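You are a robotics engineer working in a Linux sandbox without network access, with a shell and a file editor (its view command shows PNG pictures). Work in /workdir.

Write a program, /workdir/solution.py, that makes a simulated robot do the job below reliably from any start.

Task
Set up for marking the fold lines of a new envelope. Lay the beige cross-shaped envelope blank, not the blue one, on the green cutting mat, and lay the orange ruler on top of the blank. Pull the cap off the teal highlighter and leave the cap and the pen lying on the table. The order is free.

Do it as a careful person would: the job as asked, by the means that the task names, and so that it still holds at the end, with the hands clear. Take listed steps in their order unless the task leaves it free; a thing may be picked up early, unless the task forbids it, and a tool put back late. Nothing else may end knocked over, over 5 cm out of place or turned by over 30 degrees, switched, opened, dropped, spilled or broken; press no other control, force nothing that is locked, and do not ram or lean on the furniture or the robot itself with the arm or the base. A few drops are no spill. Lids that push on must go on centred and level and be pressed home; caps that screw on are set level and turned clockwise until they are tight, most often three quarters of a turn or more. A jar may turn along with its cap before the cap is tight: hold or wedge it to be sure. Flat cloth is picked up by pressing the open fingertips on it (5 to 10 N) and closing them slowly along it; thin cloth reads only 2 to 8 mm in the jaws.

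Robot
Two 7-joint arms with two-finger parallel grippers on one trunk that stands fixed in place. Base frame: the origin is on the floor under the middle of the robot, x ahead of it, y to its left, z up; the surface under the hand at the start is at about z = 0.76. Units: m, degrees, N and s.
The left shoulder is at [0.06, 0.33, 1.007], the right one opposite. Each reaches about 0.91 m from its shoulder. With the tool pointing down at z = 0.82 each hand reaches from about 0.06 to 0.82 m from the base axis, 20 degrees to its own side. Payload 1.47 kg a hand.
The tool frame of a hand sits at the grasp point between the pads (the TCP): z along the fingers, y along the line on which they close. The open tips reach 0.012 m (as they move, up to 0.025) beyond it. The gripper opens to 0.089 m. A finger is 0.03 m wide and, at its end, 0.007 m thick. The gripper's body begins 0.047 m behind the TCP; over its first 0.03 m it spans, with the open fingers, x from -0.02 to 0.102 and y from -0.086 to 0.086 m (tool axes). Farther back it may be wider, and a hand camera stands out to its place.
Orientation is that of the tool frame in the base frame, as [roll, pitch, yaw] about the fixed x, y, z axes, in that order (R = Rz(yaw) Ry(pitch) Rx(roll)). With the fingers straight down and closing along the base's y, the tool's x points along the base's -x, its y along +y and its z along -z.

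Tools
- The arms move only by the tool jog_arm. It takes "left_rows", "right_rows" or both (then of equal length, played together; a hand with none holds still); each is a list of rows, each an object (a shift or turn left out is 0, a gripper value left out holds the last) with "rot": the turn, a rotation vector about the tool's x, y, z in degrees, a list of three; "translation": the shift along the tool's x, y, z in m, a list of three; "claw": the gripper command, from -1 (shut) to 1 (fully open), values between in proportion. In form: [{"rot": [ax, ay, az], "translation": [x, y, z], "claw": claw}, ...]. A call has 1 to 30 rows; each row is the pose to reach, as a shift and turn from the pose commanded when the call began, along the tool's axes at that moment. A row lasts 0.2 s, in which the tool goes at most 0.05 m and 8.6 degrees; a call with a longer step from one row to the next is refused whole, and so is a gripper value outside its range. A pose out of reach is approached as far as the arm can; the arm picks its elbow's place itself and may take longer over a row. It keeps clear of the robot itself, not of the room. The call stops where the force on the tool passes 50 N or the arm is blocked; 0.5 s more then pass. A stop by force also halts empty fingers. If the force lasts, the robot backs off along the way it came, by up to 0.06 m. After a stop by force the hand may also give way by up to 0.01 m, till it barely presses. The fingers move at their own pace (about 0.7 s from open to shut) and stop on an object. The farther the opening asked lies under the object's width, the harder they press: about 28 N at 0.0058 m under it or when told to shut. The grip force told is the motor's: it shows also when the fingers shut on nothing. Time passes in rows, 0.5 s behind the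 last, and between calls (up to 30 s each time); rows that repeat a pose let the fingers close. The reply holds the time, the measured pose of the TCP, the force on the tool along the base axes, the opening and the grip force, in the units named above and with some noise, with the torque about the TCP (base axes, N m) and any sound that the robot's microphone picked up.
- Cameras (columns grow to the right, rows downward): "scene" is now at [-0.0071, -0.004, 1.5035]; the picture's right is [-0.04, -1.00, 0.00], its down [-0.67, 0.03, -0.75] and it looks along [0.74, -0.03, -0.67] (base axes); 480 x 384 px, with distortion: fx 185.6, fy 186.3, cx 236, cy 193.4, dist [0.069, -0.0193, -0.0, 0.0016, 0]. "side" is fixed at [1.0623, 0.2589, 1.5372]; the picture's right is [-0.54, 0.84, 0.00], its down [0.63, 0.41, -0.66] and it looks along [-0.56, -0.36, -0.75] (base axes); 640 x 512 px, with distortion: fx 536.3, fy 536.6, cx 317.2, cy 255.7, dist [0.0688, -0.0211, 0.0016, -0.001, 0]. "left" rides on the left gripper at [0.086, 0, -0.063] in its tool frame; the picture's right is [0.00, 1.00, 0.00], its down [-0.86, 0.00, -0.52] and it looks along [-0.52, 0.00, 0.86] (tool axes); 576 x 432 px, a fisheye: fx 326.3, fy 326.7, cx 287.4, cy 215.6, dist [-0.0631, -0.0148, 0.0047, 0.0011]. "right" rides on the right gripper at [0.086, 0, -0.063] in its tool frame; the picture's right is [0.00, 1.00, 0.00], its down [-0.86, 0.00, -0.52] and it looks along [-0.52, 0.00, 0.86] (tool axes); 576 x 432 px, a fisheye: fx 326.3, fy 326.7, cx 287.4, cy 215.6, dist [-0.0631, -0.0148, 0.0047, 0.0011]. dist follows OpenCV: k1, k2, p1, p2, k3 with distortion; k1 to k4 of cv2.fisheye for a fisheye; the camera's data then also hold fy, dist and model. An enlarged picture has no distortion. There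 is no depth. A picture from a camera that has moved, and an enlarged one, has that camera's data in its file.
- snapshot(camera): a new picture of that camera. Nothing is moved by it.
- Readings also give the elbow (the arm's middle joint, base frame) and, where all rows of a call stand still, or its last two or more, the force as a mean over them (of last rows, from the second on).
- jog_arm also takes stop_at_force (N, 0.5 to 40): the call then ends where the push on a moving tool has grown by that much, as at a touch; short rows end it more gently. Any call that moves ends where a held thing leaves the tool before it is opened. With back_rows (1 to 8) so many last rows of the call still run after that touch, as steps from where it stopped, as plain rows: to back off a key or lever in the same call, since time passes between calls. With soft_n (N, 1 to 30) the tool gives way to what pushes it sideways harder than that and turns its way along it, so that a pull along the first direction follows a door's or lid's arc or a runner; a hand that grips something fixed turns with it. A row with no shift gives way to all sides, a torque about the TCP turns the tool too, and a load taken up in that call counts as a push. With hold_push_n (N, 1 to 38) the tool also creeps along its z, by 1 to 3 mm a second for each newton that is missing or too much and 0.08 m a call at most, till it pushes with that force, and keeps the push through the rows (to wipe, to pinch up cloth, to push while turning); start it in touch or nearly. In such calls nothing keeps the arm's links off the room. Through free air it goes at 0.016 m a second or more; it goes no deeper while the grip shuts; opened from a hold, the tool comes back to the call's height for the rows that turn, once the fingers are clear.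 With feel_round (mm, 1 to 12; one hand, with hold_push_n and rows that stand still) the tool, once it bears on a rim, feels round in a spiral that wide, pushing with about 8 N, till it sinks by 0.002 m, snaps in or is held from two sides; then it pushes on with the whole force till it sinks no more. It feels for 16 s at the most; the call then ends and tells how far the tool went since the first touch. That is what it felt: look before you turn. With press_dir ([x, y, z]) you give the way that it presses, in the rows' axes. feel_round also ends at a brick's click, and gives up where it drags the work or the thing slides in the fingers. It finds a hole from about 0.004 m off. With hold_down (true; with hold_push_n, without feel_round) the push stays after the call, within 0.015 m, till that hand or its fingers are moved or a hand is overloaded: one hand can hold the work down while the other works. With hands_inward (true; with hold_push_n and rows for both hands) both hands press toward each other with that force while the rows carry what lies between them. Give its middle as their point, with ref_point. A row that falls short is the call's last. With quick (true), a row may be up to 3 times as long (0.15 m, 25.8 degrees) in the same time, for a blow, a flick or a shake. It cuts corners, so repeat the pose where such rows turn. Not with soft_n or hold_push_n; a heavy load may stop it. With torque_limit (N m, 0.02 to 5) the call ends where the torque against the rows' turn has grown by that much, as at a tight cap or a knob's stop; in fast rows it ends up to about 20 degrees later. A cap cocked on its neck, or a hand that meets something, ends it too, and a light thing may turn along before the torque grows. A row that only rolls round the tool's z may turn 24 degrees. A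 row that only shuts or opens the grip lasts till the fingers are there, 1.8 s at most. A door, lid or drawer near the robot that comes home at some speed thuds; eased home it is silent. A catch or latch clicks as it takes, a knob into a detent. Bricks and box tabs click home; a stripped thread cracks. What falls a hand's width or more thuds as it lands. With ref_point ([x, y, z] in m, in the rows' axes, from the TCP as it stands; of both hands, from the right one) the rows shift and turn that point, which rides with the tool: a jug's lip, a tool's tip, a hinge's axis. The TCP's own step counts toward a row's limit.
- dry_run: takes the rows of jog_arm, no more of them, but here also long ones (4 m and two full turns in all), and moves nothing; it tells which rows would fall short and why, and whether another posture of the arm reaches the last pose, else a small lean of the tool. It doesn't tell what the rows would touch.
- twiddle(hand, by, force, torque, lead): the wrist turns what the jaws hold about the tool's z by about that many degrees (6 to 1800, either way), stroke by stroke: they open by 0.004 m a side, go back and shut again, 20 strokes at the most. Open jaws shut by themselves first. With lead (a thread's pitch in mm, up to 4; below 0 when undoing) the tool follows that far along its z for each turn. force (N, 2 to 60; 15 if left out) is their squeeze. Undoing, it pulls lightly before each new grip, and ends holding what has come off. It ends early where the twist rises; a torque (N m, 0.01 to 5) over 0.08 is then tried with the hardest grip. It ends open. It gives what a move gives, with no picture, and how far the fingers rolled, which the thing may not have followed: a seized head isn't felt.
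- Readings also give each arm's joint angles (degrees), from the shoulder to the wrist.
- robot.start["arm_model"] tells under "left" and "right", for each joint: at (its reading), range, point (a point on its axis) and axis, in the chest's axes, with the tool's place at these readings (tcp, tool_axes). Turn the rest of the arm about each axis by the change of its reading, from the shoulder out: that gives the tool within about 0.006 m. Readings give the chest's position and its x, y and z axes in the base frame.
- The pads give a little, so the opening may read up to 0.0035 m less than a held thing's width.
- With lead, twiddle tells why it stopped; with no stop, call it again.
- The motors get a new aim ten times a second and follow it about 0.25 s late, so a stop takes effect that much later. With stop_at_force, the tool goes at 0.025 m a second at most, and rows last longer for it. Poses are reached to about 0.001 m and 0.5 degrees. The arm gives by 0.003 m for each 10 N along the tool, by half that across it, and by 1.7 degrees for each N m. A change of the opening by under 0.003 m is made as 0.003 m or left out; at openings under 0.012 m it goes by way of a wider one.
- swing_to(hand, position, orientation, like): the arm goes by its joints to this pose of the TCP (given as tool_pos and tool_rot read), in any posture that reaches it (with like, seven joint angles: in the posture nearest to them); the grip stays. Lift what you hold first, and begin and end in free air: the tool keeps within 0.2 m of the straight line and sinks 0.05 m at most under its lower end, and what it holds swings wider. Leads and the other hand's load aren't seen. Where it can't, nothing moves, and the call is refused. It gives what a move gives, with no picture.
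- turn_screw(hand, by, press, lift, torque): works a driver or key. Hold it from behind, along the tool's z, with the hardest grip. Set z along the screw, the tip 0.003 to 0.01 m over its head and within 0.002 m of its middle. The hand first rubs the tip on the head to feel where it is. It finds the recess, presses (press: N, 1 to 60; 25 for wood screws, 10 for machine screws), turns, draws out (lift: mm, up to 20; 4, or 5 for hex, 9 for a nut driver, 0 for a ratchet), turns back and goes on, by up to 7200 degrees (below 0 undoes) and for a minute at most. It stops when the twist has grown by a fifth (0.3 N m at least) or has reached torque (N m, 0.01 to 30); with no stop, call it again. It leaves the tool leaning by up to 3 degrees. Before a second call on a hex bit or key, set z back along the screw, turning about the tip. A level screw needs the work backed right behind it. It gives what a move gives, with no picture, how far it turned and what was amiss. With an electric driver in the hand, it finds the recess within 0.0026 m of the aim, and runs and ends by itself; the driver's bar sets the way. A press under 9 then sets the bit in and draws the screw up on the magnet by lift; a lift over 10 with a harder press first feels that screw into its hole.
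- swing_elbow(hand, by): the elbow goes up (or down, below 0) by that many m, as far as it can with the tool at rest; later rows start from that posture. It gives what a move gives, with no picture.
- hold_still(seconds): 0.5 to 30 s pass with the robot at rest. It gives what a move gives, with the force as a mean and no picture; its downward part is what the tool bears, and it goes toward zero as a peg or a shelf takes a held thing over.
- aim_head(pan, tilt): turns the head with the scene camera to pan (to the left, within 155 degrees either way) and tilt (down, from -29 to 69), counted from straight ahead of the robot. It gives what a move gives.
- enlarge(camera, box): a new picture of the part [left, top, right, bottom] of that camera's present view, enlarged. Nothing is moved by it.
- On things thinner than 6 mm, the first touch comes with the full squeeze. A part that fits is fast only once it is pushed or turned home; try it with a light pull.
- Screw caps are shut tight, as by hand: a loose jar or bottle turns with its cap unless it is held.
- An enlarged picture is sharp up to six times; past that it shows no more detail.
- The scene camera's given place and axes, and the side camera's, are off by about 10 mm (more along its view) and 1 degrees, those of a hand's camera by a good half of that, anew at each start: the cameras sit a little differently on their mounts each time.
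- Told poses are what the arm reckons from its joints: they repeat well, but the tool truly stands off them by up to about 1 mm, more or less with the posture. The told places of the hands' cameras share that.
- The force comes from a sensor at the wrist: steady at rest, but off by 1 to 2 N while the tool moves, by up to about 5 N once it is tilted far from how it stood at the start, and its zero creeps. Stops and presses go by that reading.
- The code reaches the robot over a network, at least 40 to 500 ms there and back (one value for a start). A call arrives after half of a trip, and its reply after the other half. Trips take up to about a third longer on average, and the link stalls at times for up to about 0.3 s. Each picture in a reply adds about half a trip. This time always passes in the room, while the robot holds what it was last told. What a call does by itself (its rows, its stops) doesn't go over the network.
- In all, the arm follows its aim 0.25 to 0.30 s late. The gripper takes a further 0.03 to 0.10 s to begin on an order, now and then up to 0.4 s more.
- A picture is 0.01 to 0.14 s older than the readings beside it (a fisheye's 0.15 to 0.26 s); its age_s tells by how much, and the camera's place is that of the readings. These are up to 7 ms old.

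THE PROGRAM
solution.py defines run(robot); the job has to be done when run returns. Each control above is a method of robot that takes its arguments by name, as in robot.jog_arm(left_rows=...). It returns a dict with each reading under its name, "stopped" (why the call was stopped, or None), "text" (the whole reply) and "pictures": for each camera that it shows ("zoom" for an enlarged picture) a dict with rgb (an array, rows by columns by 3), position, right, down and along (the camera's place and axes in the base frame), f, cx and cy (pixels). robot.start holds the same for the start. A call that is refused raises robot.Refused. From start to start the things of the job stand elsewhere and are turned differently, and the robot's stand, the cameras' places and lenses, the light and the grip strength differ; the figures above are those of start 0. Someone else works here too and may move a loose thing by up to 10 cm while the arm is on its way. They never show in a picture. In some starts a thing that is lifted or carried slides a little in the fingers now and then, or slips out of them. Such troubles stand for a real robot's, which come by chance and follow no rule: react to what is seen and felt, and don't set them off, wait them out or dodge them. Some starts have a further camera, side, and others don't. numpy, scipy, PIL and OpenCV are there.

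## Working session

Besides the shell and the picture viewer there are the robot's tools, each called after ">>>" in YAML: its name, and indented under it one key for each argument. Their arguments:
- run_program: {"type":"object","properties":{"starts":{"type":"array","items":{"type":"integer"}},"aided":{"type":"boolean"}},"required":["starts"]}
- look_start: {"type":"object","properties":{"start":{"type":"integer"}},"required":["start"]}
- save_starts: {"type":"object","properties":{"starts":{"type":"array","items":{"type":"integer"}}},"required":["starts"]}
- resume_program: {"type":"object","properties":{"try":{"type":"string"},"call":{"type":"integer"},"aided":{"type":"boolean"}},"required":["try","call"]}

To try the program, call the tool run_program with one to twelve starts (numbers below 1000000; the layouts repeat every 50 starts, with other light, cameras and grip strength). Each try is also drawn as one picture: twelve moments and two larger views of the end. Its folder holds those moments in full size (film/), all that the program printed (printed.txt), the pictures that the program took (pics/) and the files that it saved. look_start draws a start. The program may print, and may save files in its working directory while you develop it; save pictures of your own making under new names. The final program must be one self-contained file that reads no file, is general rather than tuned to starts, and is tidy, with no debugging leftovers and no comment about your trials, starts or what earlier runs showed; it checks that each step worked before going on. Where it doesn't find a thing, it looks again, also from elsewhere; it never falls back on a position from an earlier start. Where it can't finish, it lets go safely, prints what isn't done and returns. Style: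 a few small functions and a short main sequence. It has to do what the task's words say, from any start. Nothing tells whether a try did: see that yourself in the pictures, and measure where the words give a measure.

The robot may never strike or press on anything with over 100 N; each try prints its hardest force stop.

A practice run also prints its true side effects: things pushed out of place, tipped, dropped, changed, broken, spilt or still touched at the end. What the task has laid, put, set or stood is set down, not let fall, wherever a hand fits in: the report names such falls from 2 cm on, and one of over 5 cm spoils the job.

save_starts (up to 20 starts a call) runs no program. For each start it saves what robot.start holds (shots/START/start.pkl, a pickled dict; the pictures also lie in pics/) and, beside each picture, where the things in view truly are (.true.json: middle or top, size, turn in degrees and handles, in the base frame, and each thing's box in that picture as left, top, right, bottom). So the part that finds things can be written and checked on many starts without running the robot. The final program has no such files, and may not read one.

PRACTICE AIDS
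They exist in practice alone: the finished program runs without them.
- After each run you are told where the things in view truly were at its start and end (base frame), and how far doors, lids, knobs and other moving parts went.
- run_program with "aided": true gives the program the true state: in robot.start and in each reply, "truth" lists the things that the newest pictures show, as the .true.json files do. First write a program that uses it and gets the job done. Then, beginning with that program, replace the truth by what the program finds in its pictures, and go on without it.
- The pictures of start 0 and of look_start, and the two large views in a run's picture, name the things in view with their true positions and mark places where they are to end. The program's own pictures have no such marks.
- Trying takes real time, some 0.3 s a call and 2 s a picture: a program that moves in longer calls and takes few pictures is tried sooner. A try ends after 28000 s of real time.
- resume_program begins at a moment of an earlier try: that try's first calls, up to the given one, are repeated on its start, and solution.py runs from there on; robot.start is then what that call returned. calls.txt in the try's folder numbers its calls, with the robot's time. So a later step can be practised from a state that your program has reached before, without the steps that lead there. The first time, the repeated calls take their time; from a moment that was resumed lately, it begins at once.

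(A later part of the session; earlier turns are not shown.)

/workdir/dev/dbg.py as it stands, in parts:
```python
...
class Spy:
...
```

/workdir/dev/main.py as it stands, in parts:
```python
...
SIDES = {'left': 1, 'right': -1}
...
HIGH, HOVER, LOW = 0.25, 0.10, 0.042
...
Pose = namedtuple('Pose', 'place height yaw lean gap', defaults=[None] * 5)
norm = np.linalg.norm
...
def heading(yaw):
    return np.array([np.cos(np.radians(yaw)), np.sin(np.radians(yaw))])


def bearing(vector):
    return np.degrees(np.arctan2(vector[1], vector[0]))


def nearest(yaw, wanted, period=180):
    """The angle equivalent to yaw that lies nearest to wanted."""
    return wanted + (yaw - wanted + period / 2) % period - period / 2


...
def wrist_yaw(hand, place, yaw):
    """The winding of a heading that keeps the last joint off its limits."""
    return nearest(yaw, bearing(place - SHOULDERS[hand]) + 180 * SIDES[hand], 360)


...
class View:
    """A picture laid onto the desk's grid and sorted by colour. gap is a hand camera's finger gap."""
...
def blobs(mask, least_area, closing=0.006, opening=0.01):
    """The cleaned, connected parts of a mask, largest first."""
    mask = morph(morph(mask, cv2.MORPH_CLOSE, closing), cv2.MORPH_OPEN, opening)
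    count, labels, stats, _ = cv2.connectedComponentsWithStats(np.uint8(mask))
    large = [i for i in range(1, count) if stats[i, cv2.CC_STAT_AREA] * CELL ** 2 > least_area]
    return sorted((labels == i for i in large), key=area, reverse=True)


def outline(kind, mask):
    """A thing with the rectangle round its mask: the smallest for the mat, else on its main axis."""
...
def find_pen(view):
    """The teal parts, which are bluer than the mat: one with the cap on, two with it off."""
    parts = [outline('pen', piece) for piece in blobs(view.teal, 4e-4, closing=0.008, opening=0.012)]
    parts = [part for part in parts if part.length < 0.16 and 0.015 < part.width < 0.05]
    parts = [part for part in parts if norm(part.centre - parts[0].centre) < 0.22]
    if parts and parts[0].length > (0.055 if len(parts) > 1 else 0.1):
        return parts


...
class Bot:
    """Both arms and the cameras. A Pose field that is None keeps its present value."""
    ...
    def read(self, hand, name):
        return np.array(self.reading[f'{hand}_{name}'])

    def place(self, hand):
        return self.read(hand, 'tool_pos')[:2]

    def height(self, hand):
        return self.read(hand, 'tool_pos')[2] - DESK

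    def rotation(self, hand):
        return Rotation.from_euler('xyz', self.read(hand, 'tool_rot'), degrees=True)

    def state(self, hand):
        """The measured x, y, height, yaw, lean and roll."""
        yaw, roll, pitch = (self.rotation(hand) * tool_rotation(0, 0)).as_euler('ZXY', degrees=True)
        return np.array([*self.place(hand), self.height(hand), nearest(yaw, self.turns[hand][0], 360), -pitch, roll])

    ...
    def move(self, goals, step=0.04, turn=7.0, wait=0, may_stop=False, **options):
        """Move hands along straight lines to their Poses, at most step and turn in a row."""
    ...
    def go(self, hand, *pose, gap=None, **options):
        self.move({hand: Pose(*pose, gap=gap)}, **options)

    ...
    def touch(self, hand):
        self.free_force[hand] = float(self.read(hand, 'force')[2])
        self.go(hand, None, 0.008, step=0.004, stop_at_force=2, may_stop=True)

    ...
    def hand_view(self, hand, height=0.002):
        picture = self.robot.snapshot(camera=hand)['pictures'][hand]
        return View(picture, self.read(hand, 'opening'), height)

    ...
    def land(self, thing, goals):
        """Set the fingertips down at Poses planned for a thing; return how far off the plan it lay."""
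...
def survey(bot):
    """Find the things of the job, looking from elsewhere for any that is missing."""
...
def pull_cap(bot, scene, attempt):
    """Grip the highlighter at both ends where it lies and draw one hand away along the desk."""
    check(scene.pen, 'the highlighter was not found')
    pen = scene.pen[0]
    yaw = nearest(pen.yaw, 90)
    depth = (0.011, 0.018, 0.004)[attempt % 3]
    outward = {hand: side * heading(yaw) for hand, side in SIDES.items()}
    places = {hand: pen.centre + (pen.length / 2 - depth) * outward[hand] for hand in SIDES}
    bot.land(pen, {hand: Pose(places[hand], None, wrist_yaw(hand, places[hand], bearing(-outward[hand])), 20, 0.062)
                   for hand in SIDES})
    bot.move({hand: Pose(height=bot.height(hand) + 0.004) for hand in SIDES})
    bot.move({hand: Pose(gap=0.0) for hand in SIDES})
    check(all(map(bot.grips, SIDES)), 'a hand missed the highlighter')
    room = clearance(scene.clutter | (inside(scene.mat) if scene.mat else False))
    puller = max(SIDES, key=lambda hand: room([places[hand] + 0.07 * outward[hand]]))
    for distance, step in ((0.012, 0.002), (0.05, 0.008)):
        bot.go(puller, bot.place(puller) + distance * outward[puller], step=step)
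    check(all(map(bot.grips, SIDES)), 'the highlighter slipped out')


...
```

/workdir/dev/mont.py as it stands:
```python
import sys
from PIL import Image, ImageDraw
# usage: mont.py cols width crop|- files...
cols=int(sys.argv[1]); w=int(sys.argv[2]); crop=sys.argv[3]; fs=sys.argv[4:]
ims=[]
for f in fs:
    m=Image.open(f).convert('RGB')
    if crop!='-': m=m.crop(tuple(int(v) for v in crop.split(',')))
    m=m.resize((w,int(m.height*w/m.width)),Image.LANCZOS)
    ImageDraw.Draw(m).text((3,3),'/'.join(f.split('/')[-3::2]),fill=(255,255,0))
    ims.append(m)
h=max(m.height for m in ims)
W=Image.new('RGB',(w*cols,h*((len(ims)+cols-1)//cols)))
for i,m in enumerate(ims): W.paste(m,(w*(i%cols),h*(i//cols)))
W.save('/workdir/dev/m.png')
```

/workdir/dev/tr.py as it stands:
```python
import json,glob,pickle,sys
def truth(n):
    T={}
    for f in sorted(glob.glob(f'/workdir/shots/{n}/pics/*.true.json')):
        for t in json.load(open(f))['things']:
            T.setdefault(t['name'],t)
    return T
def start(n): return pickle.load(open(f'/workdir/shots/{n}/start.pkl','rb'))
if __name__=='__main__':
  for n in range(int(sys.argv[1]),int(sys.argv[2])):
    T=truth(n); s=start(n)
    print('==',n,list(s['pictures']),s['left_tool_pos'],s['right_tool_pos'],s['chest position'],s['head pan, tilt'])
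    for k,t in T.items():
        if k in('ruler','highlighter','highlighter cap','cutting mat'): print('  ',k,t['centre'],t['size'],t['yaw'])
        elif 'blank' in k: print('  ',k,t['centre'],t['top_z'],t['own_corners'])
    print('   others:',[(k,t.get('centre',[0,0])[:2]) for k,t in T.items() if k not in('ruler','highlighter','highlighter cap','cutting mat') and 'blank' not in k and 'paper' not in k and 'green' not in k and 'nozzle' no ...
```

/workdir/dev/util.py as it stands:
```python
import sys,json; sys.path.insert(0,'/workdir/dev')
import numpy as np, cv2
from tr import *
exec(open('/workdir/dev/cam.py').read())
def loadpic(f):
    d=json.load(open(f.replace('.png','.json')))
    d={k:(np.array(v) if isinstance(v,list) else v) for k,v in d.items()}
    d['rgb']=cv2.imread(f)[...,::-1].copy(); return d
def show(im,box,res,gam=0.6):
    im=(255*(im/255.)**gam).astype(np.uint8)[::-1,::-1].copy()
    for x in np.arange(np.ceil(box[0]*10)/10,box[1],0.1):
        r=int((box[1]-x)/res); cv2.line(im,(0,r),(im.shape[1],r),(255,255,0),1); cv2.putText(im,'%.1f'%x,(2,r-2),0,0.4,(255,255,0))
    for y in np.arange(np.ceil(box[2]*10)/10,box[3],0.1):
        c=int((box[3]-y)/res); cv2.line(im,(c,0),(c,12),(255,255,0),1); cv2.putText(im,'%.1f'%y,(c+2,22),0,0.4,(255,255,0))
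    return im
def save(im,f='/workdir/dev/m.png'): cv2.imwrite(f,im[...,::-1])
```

View /workdir/dev/m.png

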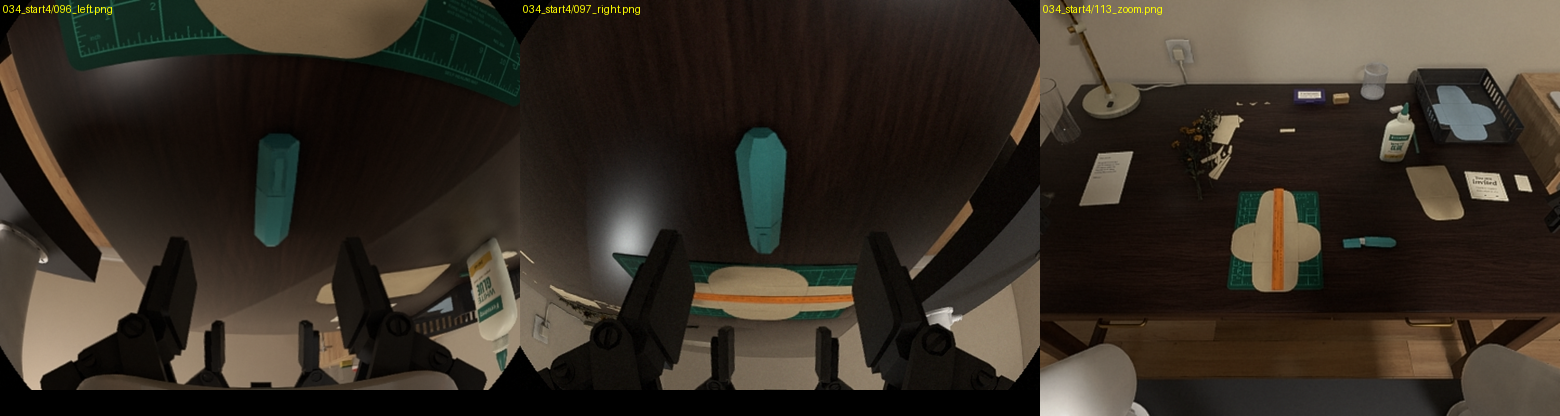

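>>> resume_program:
  try: "034_start4"
  call: 70
  aided: true

```text
start 4: the program ran to its end; ended at 151 s after 22 calls; force stops 0; side effects: none; picture: runs/035_start4/film.png
truly, at the start (base frame, m): envelope blank middle [0.504, 0.317, 0.761], its own corners [[0.375, 0.388, 0.76], [0.357, 0.304, 0.76], [0.642, 0.25, 0.765], [0.657, 0.322, 0.765]], 100% lying open; green mat top [0.5, 0.05, 0.763], turned 0.0 degrees; ruler middle [0.751, -0.064, 0.761], turned 127.0 degrees; highlighter middle [0.47, -0.18, 0.768], turned -89.0 degrees; highlighter cap middle [0.469, -0.133, 0.769], turned 91.0 degrees; cutting mat middle [0.5, 0.05, 0.762], turned 0.0 degrees; glue nozzle middle [0.783, -0.29, 0.935], turned to 0.0 degrees (shut 0.0, open 180.0); long thin paper wedge middle [0.747, 0.219, 0.76], its own corners [[0.703, 0.242, 0.76], [0.699, 0.229, 0.76], [0.794, 0.201, 0.76], [0.793, 0.205, 0.76]], 100% lying open; right table drawer middle [0.487, -0.32, 0.664], slid to 0.0 (shut 0.0, open 0.31); long wide paper wedge middle [0.76, 0.226, 0.76], its own corners [[0.716, 0.258, 0.761], [0.703, 0.244, 0.76], [0.81, 0.201, 0.761], [0.716, 0.258, 0.761]], 100% lying open; left table drawer middle [0.487, 0.42, 0.664], slid to 0.0 (shut 0.0, open 0.31); finished envelope middle [0.667, -0.391, 0.761], its own corners [[0.555, -0.356, 0.76], [0.561, -0.442, 0.76], [0.644, -0.43, 0.761], [0.639, -0.356, 0.761]], 52% lying open; glue bottle middle [0.783, -0.29, 0.842], turned -90.0 degrees
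truly, at the end (base frame, m): envelope blank middle [0.494, 0.052, 0.763], its own corners [[0.352, 0.094, 0.763], [0.352, 0.008, 0.763], [0.643, 0.015, 0.763], [0.642, 0.089, 0.763]], 100% lying open; green mat top [0.499, 0.05, 0.762], turned 0.0 degrees; ruler middle [0.501, 0.047, 0.764], turned -179.0 degrees; highlighter middle [0.472, -0.242, 0.768], turned -89.0 degrees; left table drawer middle [0.487, 0.42, 0.664], slid to 0.0 (shut 0.0, open 0.31); right table drawer middle [0.487, -0.32, 0.664], slid to 0.0 (shut 0.0, open 0.31); invitation card middle [0.67, -0.54, 0.76], its own corners [[0.623, -0.486, 0.76], [0.613, -0.583, 0.76], [0.716, -0.594, 0.76], [0.727, -0.497, 0.76]], 100% lying open; finished envelope middle [0.667, -0.391, 0.761], its own corners [[0.555, -0.356, 0.76], [0.561, -0.442, 0.76], [0.644, -0.43, 0.761], [0.639, -0.356, 0.761]], 52% lying open; letter middle [0.71, 0.55, 0.76], its own corners [[0.601, 0.593, 0.76], [0.61, 0.488, 0.76], [0.819, 0.507, 0.76], [0.81, 0.611, 0.76]], 100% lying open; blank paper label middle [0.68, -0.65, 0.76], its own corners [[0.647, -0.662, 0.76], [0.706, -0.673, 0.76], [0.712, -0.638, 0.76], [0.653, -0.628, 0.76]], 100% lying open; highlighter cap middle [0.472, -0.133, 0.769], turned 91.0 degrees
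truly, parts that move: glue nozzle turns from 0 (shut) to 180 (open) degrees: 0 at the start, 0 to 0 on the way, 0 at the end; right table drawer slides from 0 (shut) to 310 (open) mm: 0 at the start, 0 to 0 on the way, 0 at the end; left table drawer slides from 0 (shut) to 310 (open) mm: 0 at the start, 0 to 0 on the way, 0 at the end

t119 m485,43,0 b483,45,0 r490,40,1 p461,-175,-89
  land {'l': ([-1, 48], 271, 20), 'r': ([1, -48], -269, 20)} p[10, 10]e[1, 7] p[12, -12]e[3, -15]  l[471.6, -127.6, 41.8, 271.2, 19.9, 0.0] F[0.0, -0.0, -0.0] o62.7 g0 r[473.0, -223.6, 40.9, -268.8, 20.0, 0.1] F[-0.0, -1.0, 1.0] o62.1 g0 
  l[471.5, -127.8, 24.8, 270.7, 19.9, 0.0] F[-0.0, 0.0, -0.0] o62.7 g0 r[472.7, -224.0, 41.0, -268.8, 19.9, 0.0] F[-0.0, -1.0, 1.0] o62.1 g0 stopped in row 7 (left hand): the force 
  l[471.5, -127.8, 24.8, 270.7, 19.9, 0.0] F[-0.0, 0.0, -0.0] o62.7 g0 r[473.0, -223.8, 24.5, -268.8, 19.9, 0.0] F[-0.0, -0.0, 1.0] o62.1 g0 stopped in row 7 (right hand): the force
  l[471.4, -127.4, 28.9, 270.7, 19.9, 0.0] F[-0.0, 0.0, -1.0] o62.7 g0 r[472.4, -223.9, 28.8, -269.3, 19.9, -0.0] F[-1.0, -0.0, 1.0] o62.1 g0 
  l[471.3, -127.4, 29.2, 271.0, 19.9, 0.0] F[-1.0, 1.0, 1.0] o25.2 g28 r[472.9, -224.3, 29.0, -269.6, 20.3, -0.0] F[0.0, -1.0, 1.0] o28.1 g28 
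  l[469.6, -133.1, 29.2, 271.1, 20.1, 0.0] F[-0.0, -10.0, -0.0] o25.2 g28 r[472.1, -230.0, 28.7, -268.8, 20.5, -0.1] F[-0.0, 10.0, 4.0] o28.1 g28 
  l[471.6, -127.5, 29.2, 270.9, 19.9, 0.0] F[-1.0, 0.0, 1.0] o25.2 g28 r[473.0, -286.3, 28.7, -268.9, 19.3, 0.0] F[-0.0, -1.0, 1.0] o28.1 g28 
  l[471.5, -127.8, 30.2, 270.9, 19.9, 0.0] F[-0.0, 0.0, -0.0] o44.0 g0 r[474.1, -285.9, 29.6, -269.4, 20.3, 0.0] F[-0.0, -0.0, 1.0] o43.5 g0 

t149 m485,43,0 b483,45,0 r490,40,1 p463,-260,-88 p462,-138,-82
```

```bash
cd /workdir; cat > dev/e13.py <<'E'

def run(robot):
    robot = Spy(robot); bot = Bot(robot); bot.turns = {'left': (271, 20), 'right': (-269, 20)}
    def s(t=''): print(' ', *['%s%s F%s o%.1f g%.0f' % (h[0], np.round(bot.state(h) * [1e3, 1e3, 1e3, 1, 1, 1], 1).tolist(), bot.read(h, 'force').round().tolist(), 1e3 * bot.read(h, 'opening'), bot.read(h, 'finger_force')) for h in SIDES], (t or '')[:40])
    s(); print(bot.read('right', 'joint angles'), bot.read('left', 'joint angles'))
    bot.hand_view('left'); bot.hand_view('right')
    for k in range(9):
        try: bot.go('right', bot.place('right') - 0.006 * heading(91), step=0.002); s()
        except Setback as e: s(str(e)); break
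    bot.hand_view('left'); bot.hand_view('right')
E
cat dev/main.py dev/dbg.py dev/e13.py > solution.py
```

```text
(no output)
```

>>> resume_program:
  try: "034_start4"
  call: 80
  aided: true

```text
start 4: the program ran to its end; ended at 145 s after 13 calls; force stops 0; side effects: highlighter is still touched; highlighter/cap is still touched; picture: runs/036_start4/film.png
truly, at the start (base frame, m): envelope blank middle [0.504, 0.317, 0.761], its own corners [[0.375, 0.388, 0.76], [0.357, 0.304, 0.76], [0.642, 0.25, 0.765], [0.657, 0.322, 0.765]], 100% lying open; green mat top [0.5, 0.05, 0.763], turned 0.0 degrees; ruler middle [0.751, -0.064, 0.761], turned 127.0 degrees; highlighter middle [0.47, -0.18, 0.768], turned -89.0 degrees; highlighter cap middle [0.469, -0.133, 0.769], turned 91.0 degrees; cutting mat middle [0.5, 0.05, 0.762], turned 0.0 degrees; glue nozzle middle [0.783, -0.29, 0.935], turned to 0.0 degrees (shut 0.0, open 180.0); long thin paper wedge middle [0.747, 0.219, 0.76], its own corners [[0.703, 0.242, 0.76], [0.699, 0.229, 0.76], [0.794, 0.201, 0.76], [0.793, 0.205, 0.76]], 100% lying open; right table drawer middle [0.487, -0.32, 0.664], slid to 0.0 (shut 0.0, open 0.31); long wide paper wedge middle [0.76, 0.226, 0.76], its own corners [[0.716, 0.258, 0.761], [0.703, 0.244, 0.76], [0.81, 0.201, 0.761], [0.716, 0.258, 0.761]], 100% lying open; left table drawer middle [0.487, 0.42, 0.664], slid to 0.0 (shut 0.0, open 0.31); finished envelope middle [0.667, -0.391, 0.761], its own corners [[0.555, -0.356, 0.76], [0.561, -0.442, 0.76], [0.644, -0.43, 0.761], [0.639, -0.356, 0.761]], 52% lying open; glue bottle middle [0.783, -0.29, 0.842], turned -90.0 degrees
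truly, at the end (base frame, m): envelope blank middle [0.494, 0.052, 0.763], its own corners [[0.352, 0.094, 0.763], [0.352, 0.008, 0.763], [0.643, 0.015, 0.763], [0.642, 0.089, 0.763]], 100% lying open; green mat top [0.499, 0.05, 0.762], turned 0.0 degrees; ruler middle [0.501, 0.047, 0.764], turned -179.0 degrees; highlighter middle [0.472, -0.245, 0.768], turned -56.0 degrees; highlighter cap middle [0.467, -0.133, 0.769], turned -67.0 degrees; right table drawer middle [0.487, -0.32, 0.664], slid to 0.0 (shut 0.0, open 0.31); cutting mat middle [0.499, 0.049, 0.761], turned 0.0 degrees; finished envelope middle [0.667, -0.391, 0.761], its own corners [[0.555, -0.356, 0.76], [0.561, -0.442, 0.76], [0.644, -0.43, 0.761], [0.639, -0.356, 0.761]], 52% lying open; glue bottle middle [0.783, -0.29, 0.842], turned -90.0 degrees; invitation card middle [0.67, -0.54, 0.76], its own corners [[0.623, -0.486, 0.76], [0.613, -0.583, 0.76], [0.716, -0.594, 0.76], [0.727, -0.497, 0.76]], 100% lying open; glue nozzle middle [0.783, -0.29, 0.935], turned to 0.0 degrees (shut 0.0, open 180.0); bone folder middle [0.875, -0.325, 0.763], turned -8.0 degrees; pencil middle [0.89, -0.382, 0.764], turned -4.0 degrees; long thin paper wedge middle [0.747, 0.219, 0.76], its own corners [[0.703, 0.242, 0.76], [0.699, 0.229, 0.76], [0.794, 0.201, 0.76], [0.793, 0.205, 0.76]], 100% lying open; long wide paper wedge middle [0.76, 0.226, 0.76], its own corners [[0.716, 0.258, 0.761], [0.703, 0.244, 0.76], [0.81, 0.201, 0.761], [0.716, 0.258, 0.761]], 100% lying open
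truly, parts that move: glue nozzle turns from 0 (shut) to 180 (open) degrees: 0 at the start, 0 to 0 on the way, 0 at the end; right table drawer slides from 0 (shut) to 310 (open) mm: 0 at the start, 0 to 0 on the way, 0 at the end; left table drawer slides from 0 (shut) to 310 (open) mm: 0 at the start, 0 to 0 on the way, 0 at the end
  l[466.1, -116.5, 29.7, 268.7, 20.0, 0.2] F[2.0, -11.0, -0.0] o25.7 g28 r[471.8, -230.2, 28.8, -268.5, 20.3, -0.0] F[-2.0, 10.0, 2.0] o28.1 g28 
[-20.4  11.6  27.4 139.3  29.2  31.9  69.8] [ 20.6  66.1  50.9  59.8 142.4 -55.1 -30.8]
  l[465.3, -119.0, 29.6, 268.6, 20.4, 0.1] F[3.0, -16.0, -0.0] o25.7 g28 r[471.0, -232.9, 28.9, -268.7, 20.4, 0.1] F[-3.0, 16.0, 3.0] o28.1 g28 
  l[467.1, -111.0, 29.6, 268.4, 19.6, 0.2] F[-0.0, 0.0, 1.0] o25.7 g28 r[472.9, -248.0, 28.7, -269.6, 19.3, 0.0] F[-0.0, -1.0, 0.0] o28.1 g28 
  l[467.3, -111.0, 29.6, 268.5, 19.6, 0.2] F[-0.0, -0.0, 0.0] o25.7 g28 r[473.8, -254.5, 28.7, -269.1, 19.8, 0.0] F[-0.0, -0.0, 1.0] o28.1 g27 
  l[467.3, -111.0, 29.6, 268.5, 19.6, 0.2] F[-0.0, 0.0, 0.0] o25.7 g28 r[473.9, -260.4, 28.6, -269.1, 19.8, 0.0] F[-0.0, -0.0, 1.0] o28.1 g27 
  l[467.3, -111.0, 29.6, 268.5, 19.6, 0.2] F[-0.0, -0.0, 0.0] o25.7 g28 r[473.8, -266.3, 28.5, -269.1, 20.3, 0.0] F[-0.0, -0.0, 1.0] o28.1 g28 
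  l[467.3, -111.0, 29.6, 268.5, 19.6, 0.2] F[-0.0, 0.0, 1.0] o25.7 g28 r[473.9, -272.1, 28.5, -268.6, 19.8, 0.0] F[-0.0, -0.0, 1.0] o28.1 g28 
  l[467.3, -111.0, 29.6, 268.5, 19.6, 0.2] F[-0.0, -0.0, 0.0] o25.7 g28 r[473.4, -278.0, 28.7, -269.1, 20.3, 0.0] F[-0.0, -0.0, 0.0] o28.1 g27 
  l[467.3, -111.0, 29.6, 268.5, 19.6, 0.2] F[-0.0, 0.0, 0.0] o25.7 g27 r[473.9, -284.2, 28.5, -269.1, 19.8, 0.0] F[-0.0, -0.0, 1.0] o28.1 g28 
  l[467.3, -111.0, 29.6, 268.5, 19.6, 0.2] F[-0.0, -0.0, 0.0] o25.7 g28 r[474.8, -289.6, 28.8, -269.1, 19.8, -0.1] F[-0.0, -0.0, 1.0] o28.1 g27
```

```bash
cd /workdir; python - <<'E'
import sys; sys.path.insert(0,'dev')
from tr import *
m=start(4)['arm_model']['left']
print(m.keys() if isinstance(m,dict) else type(m)); 
for j in (m['joints'] if 'joints' in m else []): print(j)
E
cat > dev/e13.py <<'E'

def run(robot):
    robot = Spy(robot); bot = Bot(robot); bot.turns = {'left': (271, 20), 'right': (-269, 20)}
    def s(t=''): print(' ', np.round(bot.state('left') * [1e3, 1e3, 1e3, 1, 1, 1], 1).tolist(), bot.read('left', 'joint angles').round().tolist(), bot.read('left', 'elbow'), bot.read('left', 'force').round(), (t or '')[:40])
    s()
    jog = Bot.jog
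    def j(self, paths, goals, **o):
        t = jog(self, paths, goals, **o); s(t); return t
    Bot.jog = j
    bot.move({'left': Pose(np.array([.4716, -.1276]), LOW), 'right': Pose(np.array([.473, -.2236]), LOW)}, step=0.02)
    for h in SIDES: bot.touch(h)
    bot.move({hand: Pose(height=bot.height(hand) + 0.004) for hand in SIDES})
    bot.move({hand: Pose(gap=0.0) for hand in SIDES})
    bot.go('right', bot.place('right') - .012 * heading(91), step=.002, may_stop=True)
    bot.go('right', bot.place('right') - .05 * heading(91), step=.008, may_stop=True)
E
cat dev/main.py dev/dbg.py dev/e13.py > solution.py
```

```text
dict_keys(['at', 'range', 'point', 'axis', 'slides', 'tcp', 'tool_axes'])
```

>>> resume_program:
  try: "034_start4"
  call: 74
  aided: true

```text
start 4: the program ran to its end; ended at 132 s after 7 calls; force stops 0; side effects: highlighter is still touched; highlighter/cap is still touched; picture: runs/037_start4/film.png
truly, at the start (base frame, m): envelope blank middle [0.504, 0.317, 0.761], its own corners [[0.375, 0.388, 0.76], [0.357, 0.304, 0.76], [0.642, 0.25, 0.765], [0.657, 0.322, 0.765]], 100% lying open; green mat top [0.5, 0.05, 0.763], turned 0.0 degrees; ruler middle [0.751, -0.064, 0.761], turned 127.0 degrees; highlighter middle [0.47, -0.18, 0.768], turned -89.0 degrees; highlighter cap middle [0.469, -0.133, 0.769], turned 91.0 degrees; cutting mat middle [0.5, 0.05, 0.762], turned 0.0 degrees; glue nozzle middle [0.783, -0.29, 0.935], turned to 0.0 degrees (shut 0.0, open 180.0); long thin paper wedge middle [0.747, 0.219, 0.76], its own corners [[0.703, 0.242, 0.76], [0.699, 0.229, 0.76], [0.794, 0.201, 0.76], [0.793, 0.205, 0.76]], 100% lying open; right table drawer middle [0.487, -0.32, 0.664], slid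 to 0.0 (shut 0.0, open 0.31); long wide paper wedge middle [0.76, 0.226, 0.76], its own corners [[0.716, 0.258, 0.761], [0.703, 0.244, 0.76], [0.81, 0.201, 0.761], [0.716, 0.258, 0.761]], 100% lying open; left table drawer middle [0.487, 0.42, 0.664], slid to 0.0 (shut 0.0, open 0.31); finished envelope middle [0.667, -0.391, 0.761], its own corners [[0.555, -0.356, 0.76], [0.561, -0.442, 0.76], [0.644, -0.43, 0.761], [0.639, -0.356, 0.761]], 52% lying open; glue bottle middle [0.783, -0.29, 0.842], turned -90.0 degrees
truly, at the end (base frame, m): envelope blank middle [0.494, 0.052, 0.763], its own corners [[0.352, 0.094, 0.763], [0.352, 0.008, 0.763], [0.643, 0.015, 0.763], [0.642, 0.089, 0.763]], 100% lying open; green mat top [0.499, 0.05, 0.762], turned 0.0 degrees; ruler middle [0.501, 0.047, 0.764], turned -179.0 degrees; highlighter middle [0.474, -0.242, 0.768], turned -159.0 degrees; highlighter cap middle [0.471, -0.133, 0.769], turned -144.0 degrees; right table drawer middle [0.487, -0.32, 0.664], slid to 0.0 (shut 0.0, open 0.31); cutting mat middle [0.499, 0.049, 0.761], turned 0.0 degrees; finished envelope middle [0.667, -0.391, 0.761], its own corners [[0.555, -0.356, 0.76], [0.561, -0.442, 0.76], [0.644, -0.43, 0.761], [0.639, -0.356, 0.761]], 52% lying open; glue bottle middle [0.783, -0.29, 0.842], turned -90.0 degrees; glue nozzle middle [0.783, -0.29, 0.935], turned to 0.0 degrees (shut 0.0, open 180.0); bone folder middle [0.875, -0.325, 0.763], turned -8.0 degrees; pencil middle [0.89, -0.382, 0.764], turned -4.0 degrees; long thin paper wedge middle [0.747, 0.219, 0.76], its own corners [[0.703, 0.242, 0.76], [0.699, 0.229, 0.76], [0.794, 0.201, 0.76], [0.793, 0.205, 0.76]], 100% lying open
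truly, parts that move: glue nozzle turns from 0 (shut) to 180 (open) degrees: 0 at the start, 0 to 0 on the way, 0 at the end; right table drawer slides from 0 (shut) to 310 (open) mm: 0 at the start, 0 to 0 on the way, 0 at the end; left table drawer slides from 0 (shut) to 310 (open) mm: 0 at the start, 0 to 0 on the way, 0 at the end
  [456.7, -94.1, 99.6, 268.5, 19.6, 0.2] [16.0, 57.0, 53.0, 66.0, 147.0, -59.0, -30.0] [0.3    0.2171 1.1421] [-0.  0. -0.] 
  [470.8, -127.4, 41.9, 271.1, 19.9, -0.1] [24.0, 68.0, 50.0, 53.0, 143.0, -58.0, -30.0] [0.3029 0.1779 1.088 ] [-0. -0. -0.] 
  [471.0, -127.7, 25.3, 271.1, 19.9, -0.1] [24.0, 69.0, 50.0, 54.0, 142.0, -57.0, -29.0] [0.3049 0.178  1.082 ] [-1.  0.  0.] stopped in row 6 (left hand): the force 
  [471.0, -127.8, 25.3, 271.1, 19.9, -0.1] [24.0, 69.0, 50.0, 54.0, 142.0, -57.0, -29.0] [0.3049 0.178  1.082 ] [-0.  0. -0.] stopped in row 7 (right hand): the force
  [470.9, -127.7, 29.2, 271.1, 19.9, -0.1] [24.0, 68.0, 50.0, 54.0, 142.0, -57.0, -29.0] [0.304  0.178  1.0829] [-0.  0. -0.] 
  [471.0, -127.4, 29.5, 271.0, 19.9, -0.0] [24.0, 68.0, 50.0, 54.0, 142.0, -57.0, -29.0] [0.304  0.178  1.0829] [0. 0. 0.] 
  [469.4, -132.4, 29.6, 271.3, 20.2, -0.1] [24.0, 69.0, 50.0, 53.0, 142.0, -57.0, -29.0] [0.3029 0.1749 1.0819] [  1. -10.  -0.] 
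  [470.8, -127.6, 29.5, 271.1, 20.0, -0.1] [24.0, 68.0, 50.0, 54.0, 142.0, -57.0, -29.0] [0.305  0.179  1.0841] [-0. -0.  0.]
```

```bash
cd /workdir; python - <<'E'
import sys,glob,json; sys.path.insert(0,'dev')
from tr import *
m=start(4)['arm_model']['left']; print(m['range'])
for d in ('034_start4','035_start4','036_start4','032_start4','032_start6'):
    for f in sorted(glob.glob(f'runs/{d}/pics/*left.json'))[-3:]:
        j=json.load(open(f)); print(f,[round(x,4) for x in j['position']],[round(x,3) for x in j['right']])
E
sed -n 60,81p runs/034_start4/calls.txt | tr '\n' ';'; python dev/mont.py 3 520 - runs/034_start4/film/{06,07,08,09}*.png runs/035_start4/film/{04,07}*.png
```

```text
[[-175.0, 175.0], [-116.0, 118.0], [-175.0, 175.0], [-3.0, 181.0], [-175.0, 175.0], [-95.0, 178.0], [-175.0, 175.0]]
runs/034_start4/pics/063_left.json [0.7636, -0.0891, 0.8881] [-0.801, -0.599, 0.0]
runs/034_start4/pics/080_left.json [0.5292, 0.0478, 0.9069] [0.016, -1.0, 0.006]
runs/034_start4/pics/096_left.json [0.457, -0.008, 0.889] [1.0, 0.019, 0.002]
runs/035_start4/pics/100_left.json [0.4565, -0.008, 0.8888] [1.0, 0.013, -0.004]
runs/035_start4/pics/110_left.json [0.4688, -0.0252, 0.8181] [1.0, 0.016, 0.0]
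runs/036_start4/pics/106_left.json [0.4672, -0.0138, 0.8184] [1.0, -0.024, 0.003]
runs/036_start4/pics/119_left.json [0.4689, -0.0089, 0.8192] [1.0, -0.027, 0.004]
runs/032_start4/pics/228_left.json [0.4818, 0.1481, 1.2798] [0.004, -1.0, -0.004]
runs/032_start4/pics/236_left.json [0.4569, -0.0069, 0.8887] [1.0, 0.012, 0.001]
runs/032_start4/pics/259_left.json [0.4845, 0.1506, 1.2803] [0.006, -1.0, 0.001]
runs/032_start6/pics/037_left.json [0.4429, 0.0231, 0.9217] [-0.999, 0.035, 0.002]
runs/032_start6/pics/040_left.json [0.4507, 0.0238, 0.8494] [-0.999, 0.035, 0.001]
runs/032_start6/pics/088_left.json [0.4672, -0.0078, 0.8887] [0.999, -0.035, 0.003]
60 97.0 s jog_arm;61 100.5 s jog_arm;62 100.7 s snapshot;63 101.8 s jog_arm;64 103.6 s jog_arm;65 105.0 s jog_arm;66 107.5 s jog_arm;67 110.7 s jog_arm;68 115.6 s swing_to;69 116.8 s aim_head;70 117.0 s enlarge;71 121.8 s jog_arm;72 124.0 s jog_arm;73 124.2 s snapshot;74 124.6 s snapshot;75 126.4 s jog_arm;76 128.4 s jog_arm;77 130.5 s jog_arm;78 131.4 s jog_arm;79 132.8 s jog_arm;80 134.9 s jog_arm;81 136.2 s jog_arm;
```

View /workdir/dev/m.png

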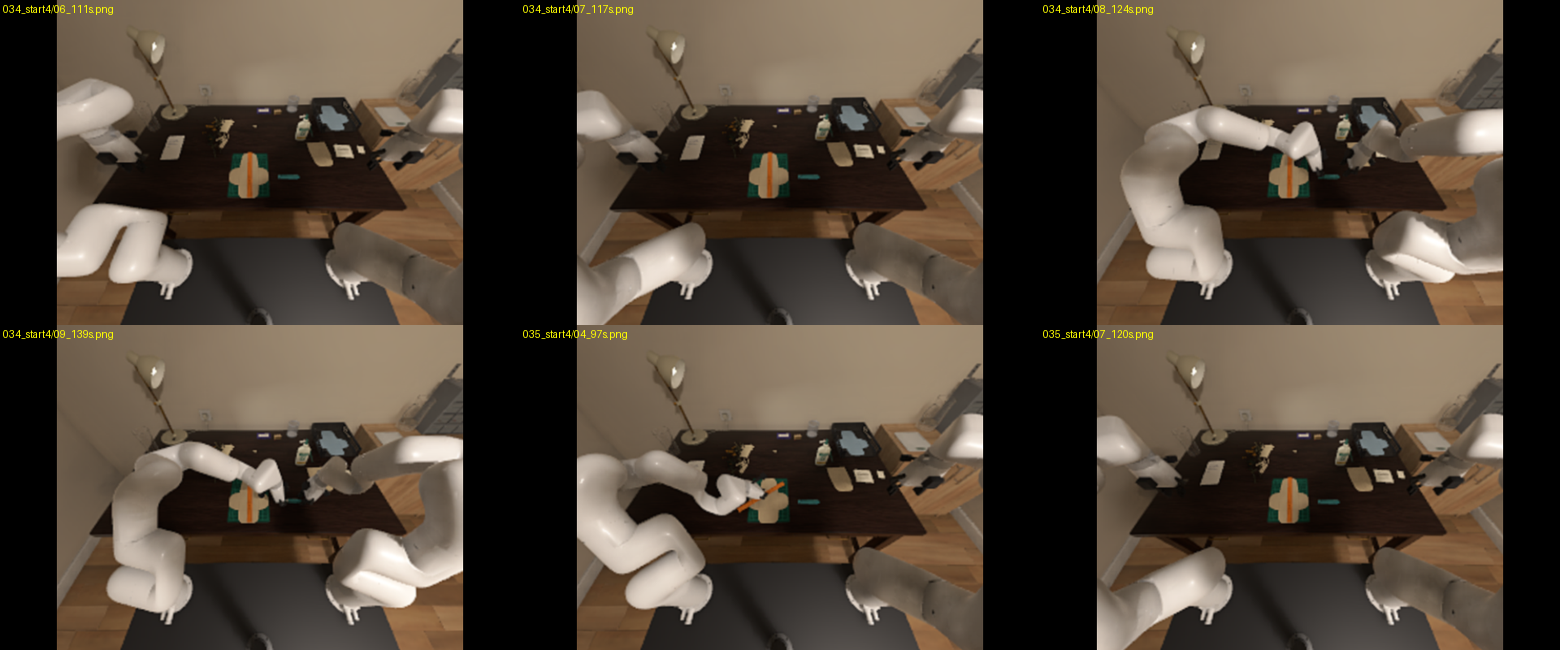

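```bash
cd /workdir; cat > dev/e13.py <<'E'

def run(robot):
    robot = Spy(robot); bot = Bot(robot)
    scene = survey(bot); pen = scene.pen[0]; yaw = nearest(pen.yaw, 90)
    outward = {hand: side * heading(yaw) for hand, side in SIDES.items()}
    places = {hand: pen.centre + (pen.length / 2 - .011) * outward[hand] for hand in SIDES}
    bot.land(pen, {hand: Pose(places[hand], None, wrist_yaw(hand, places[hand], bearing(-outward[hand])), 20, 0.062) for hand in SIDES})
    bot.move({hand: Pose(height=bot.height(hand) + 0.004) for hand in SIDES})
    bot.move({hand: Pose(gap=0.0) for hand in SIDES})
    print()
    d = bot.rotation('right').inv().apply([*outward['right'], 0])
    def jog(dists, **o):
        a = robot.jog_arm(right_rows=[{'translation': (x * d).tolist()} for x in dists], **o); bot.reading = a
        print('%.0f/%.0f F%s%s' % (1e3 * bot.place('left')[1], 1e3 * bot.place('right')[1], bot.read('right', 'force').round().astype(int).tolist(), ' STOP ' + a['stopped'][:90] if a['stopped'] else ''), end=' | ')
        return a['stopped']
    for k in range(12):
        if jog(np.linspace(0, .012, 8)[1:]): break
        if jog(np.linspace(0, .028, 5 if k % 2 == 0 else 15)[1:]): break
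        if jog(np.linspace(0, -.04 - .028, 25)[1:]): break
        if jog([.01, .02, .028]): break
        print()
    bot.hand_view('left'); bot.hand_view('right')
E
cat dev/main.py dev/dbg.py dev/e13.py > solution.py
```

```text
(no output)
```

>>> resume_program:
  try: "034_start4"
  call: 70
  aided: true

```text
start 4: the program ran to its end; ended at 277 s after 63 calls; force stops 0; side effects: highlighter is still touched; highlighter/cap is still touched; picture: runs/038_start4/film.png
truly, at the start (base frame, m): envelope blank middle [0.504, 0.317, 0.761], its own corners [[0.375, 0.388, 0.76], [0.357, 0.304, 0.76], [0.642, 0.25, 0.765], [0.657, 0.322, 0.765]], 100% lying open; green mat top [0.5, 0.05, 0.763], turned 0.0 degrees; ruler middle [0.751, -0.064, 0.761], turned 127.0 degrees; highlighter middle [0.47, -0.18, 0.768], turned -89.0 degrees; highlighter cap middle [0.469, -0.133, 0.769], turned 91.0 degrees; cutting mat middle [0.5, 0.05, 0.762], turned 0.0 degrees; glue nozzle middle [0.783, -0.29, 0.935], turned to 0.0 degrees (shut 0.0, open 180.0); long thin paper wedge middle [0.747, 0.219, 0.76], its own corners [[0.703, 0.242, 0.76], [0.699, 0.229, 0.76], [0.794, 0.201, 0.76], [0.793, 0.205, 0.76]], 100% lying open; right table drawer middle [0.487, -0.32, 0.664], slid to 0.0 (shut 0.0, open 0.31); long wide paper wedge middle [0.76, 0.226, 0.76], its own corners [[0.716, 0.258, 0.761], [0.703, 0.244, 0.76], [0.81, 0.201, 0.761], [0.716, 0.258, 0.761]], 100% lying open; left table drawer middle [0.487, 0.42, 0.664], slid to 0.0 (shut 0.0, open 0.31); finished envelope middle [0.667, -0.391, 0.761], its own corners [[0.555, -0.356, 0.76], [0.561, -0.442, 0.76], [0.644, -0.43, 0.761], [0.639, -0.356, 0.761]], 52% lying open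; glue bottle middle [0.783, -0.29, 0.842], turned -90.0 degrees
truly, at the end (base frame, m): envelope blank middle [0.494, 0.052, 0.763], its own corners [[0.352, 0.094, 0.763], [0.352, 0.008, 0.763], [0.643, 0.015, 0.763], [0.642, 0.089, 0.763]], 100% lying open; green mat top [0.499, 0.05, 0.762], turned 0.0 degrees; ruler middle [0.501, 0.047, 0.764], turned -179.0 degrees; highlighter middle [0.472, -0.18, 0.768], turned 126.0 degrees; highlighter cap middle [0.471, -0.133, 0.769], turned 85.0 degrees; right table drawer middle [0.487, -0.32, 0.664], slid to 0.0 (shut 0.0, open 0.31); cutting mat middle [0.499, 0.049, 0.761], turned 0.0 degrees; finished envelope middle [0.667, -0.391, 0.761], its own corners [[0.555, -0.356, 0.76], [0.561, -0.442, 0.76], [0.644, -0.43, 0.761], [0.639, -0.356, 0.761]], 52% lying open; glue bottle middle [0.783, -0.29, 0.842], turned -90.0 degrees; glue nozzle middle [0.783, -0.29, 0.935], turned to 0.0 degrees (shut 0.0, open 180.0); invitation card middle [0.67, -0.54, 0.76], its own corners [[0.623, -0.486, 0.76], [0.613, -0.583, 0.76], [0.716, -0.594, 0.76], [0.727, -0.497, 0.76]], 100% lying open; bone folder middle [0.875, -0.325, 0.763], turned -8.0 degrees; pencil middle [0.89, -0.382, 0.764], turned -4.0 degrees; long thin paper wedge middle [0.747, 0.219, 0.76], its own corners [[0.703, 0.242, 0.76], [0.699, 0.229, 0.76], [0.794, 0.201, 0.76], [0.793, 0.205, 0.76]], 100% lying open
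truly, parts that move: glue nozzle turns from 0 (shut) to 180 (open) degrees: 0 at the start, 0 to 0 on the way, 0 at the end; right table drawer slides from 0 (shut) to 310 (open) mm: 0 at the start, 0 to 0 on the way, 0 at the end; left table drawer slides from 0 (shut) to 310 (open) mm: 0 at the start, 0 to 0 on the way, 0 at the end

t121 m485,43,0 b484,45,0 r490,40,1 p461,-174,-89
  land {'l': ([-1, 47], 271, 20), 'r': ([1, -47], -269, 20)} p[10, 12]e[1, 9] p[12, -14]e[3, -17]
-134/-228 F[-1, 10, 4] | -129/-262 F[0, 0, 1] | -116/-209 F[2, -25, 0] | -128/-222 F[0, -1, 2] | 
-134/-228 F[-2, 10, 3] | -129/-263 F[0, 0, 1] | -116/-209 F[2, -25, 1] | -128/-222 F[0, -1, 1] | 
-134/-228 F[-2, 10, 3] | -129/-263 F[0, 0, 1] | -117/-210 F[2, -26, 1] | -128/-222 F[0, -2, 1] | 
-134/-228 F[-2, 9, 4] | -129/-262 F[-1, 0, 1] | -117/-210 F[2, -26, 1] | -129/-223 F[0, -2, 1] | 
-134/-229 F[-2, 9, 4] | -129/-262 F[-1, 0, 1] | -116/-210 F[2, -26, 1] | -129/-222 F[0, -2, 1] | 
-134/-229 F[-2, 9, 4] | -129/-262 F[0, -1, 0] | -117/-210 F[2, -26, 1] | -128/-222 F[0, -2, 1] | 
-134/-228 F[-2, 9, 4] | -129/-263 F[-1, -1, 1] | -117/-210 F[2, -26, 1] | -128/-222 F[0, -1, 1] | 
-134/-228 F[-2, 10, 4] | -129/-262 F[0, 0, 1] | -116/-210 F[2, -26, 1] | -128/-222 F[0, -1, 1] | 
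-134/-228 F[-2, 9, 4] | -129/-263 F[-1, -1, 2] | -116/-210 F[2, -26, 0] | -128/-222 F[0, -1, 1] | 
-134/-228 F[-2, 9, 3] | -129/-263 F[0, -1, 1] | -116/-210 F[3, -26, 1] | -128/-222 F[0, -2, 1] | 
-134/-229 F[-2, 10, 3] | -129/-263 F[0, -1, 1] | -116/-210 F[2, -25, 0] | -128/-222 F[0, -2, 1] | 
-134/-228 F[-2, 9, 3] | -129/-262 F[0, 0, 1] | -116/-209 F[2, -26, 1] | -128/-222 F[0, -2, 1] |
```

```bash
cd /workdir; python - <<'E'
s=open('dev/main.py').read()
def rep(a,b):
    global s
    assert s.count(a)==1,(a,s.count(a)); s=s.replace(a,b)
rep('''    """The teal parts, which are bluer than the mat: one with the cap on, two with it off."""
    parts = [outline('pen', piece) for piece in blobs(view.teal, 4e-4, closing=0.008, opening=0.012)]
    parts = [part for part in parts if part.length < 0.16 and 0.015 < part.width < 0.05]
    parts = [part for part in parts if norm(part.centre - parts[0].centre) < 0.22]
    if parts and parts[0].length > (0.055 if len(parts) > 1 else 0.1):
        return parts
''','''    """The teal parts, which are bluer than the mat: one while the cap is over the nib, else two."""
    parts = [outline('pen', piece) for piece in blobs(view.teal, 4e-4, closing=0.008, opening=0.012)]
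    parts = [part for part in parts if part.length < 0.16 and 0.015 < part.width < 0.05]
    parts = [part for part in parts if norm(part.centre - parts[0].centre) < 0.22]
    if len(parts) > 1:
        whole = outline('pen', parts[0].mask | parts[1].mask)
        if whole.length < 0.16 and whole.width < 0.045:
            parts = [whole]
    if parts and parts[0].length > (0.055 if len(parts) > 1 else 0.1):
        return parts
''')
rep('''    for distance, step in ((0.012, 0.002), (0.05, 0.008)):
        bot.go(puller, bot.place(puller) + distance * outward[puller], step=step)
''','''    bot.go(puller, bot.place(puller) + 0.065 * outward[puller], step=0.003)
''')
open('dev/main.py','w').write(s)
E
python - <<'E'
import sys; sys.path.insert(0,'/workdir/dev')
from vis import *
for d in ['034_start4','035_start4','032_start1','032_start36','032_start34','032_start6','032_start20','031_start21']:
    f=sorted(glob.glob(f'/workdir/runs/{d}/pics/*zoom.png'))
    for g in (f[0],f[-1]):
        p=find_pen(View(loadpic(g))); w=outline('pen',p[0].mask|p[-1].mask)
        print(d,len(p),'%.3f %.3f'%(w.length,w.width),end=' | ')
    print()
E
cat dev/main.py dev/dbg.py > solution.py
```

```text
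034_start4 1 0.118 0.032 | 034_start4 1 0.128 0.036 | 
035_start4 1 0.118 0.032 | 035_start4 2 0.180 0.031 | 
032_start1 1 0.120 0.034 | 032_start1 2 0.172 0.034 | 
032_start36 1 0.116 0.028 | 032_start36 2 0.174 0.028 | 
032_start34 1 0.122 0.034 | 032_start34 2 0.186 0.032 | 
032_start6 1 0.122 0.032 | 032_start6 2 0.185 0.034 | 
032_start20 1 0.120 0.030 | 032_start20 2 0.180 0.030 | 
031_start21 1 0.120 0.032 | 031_start21 2 0.186 0.032 | 
```

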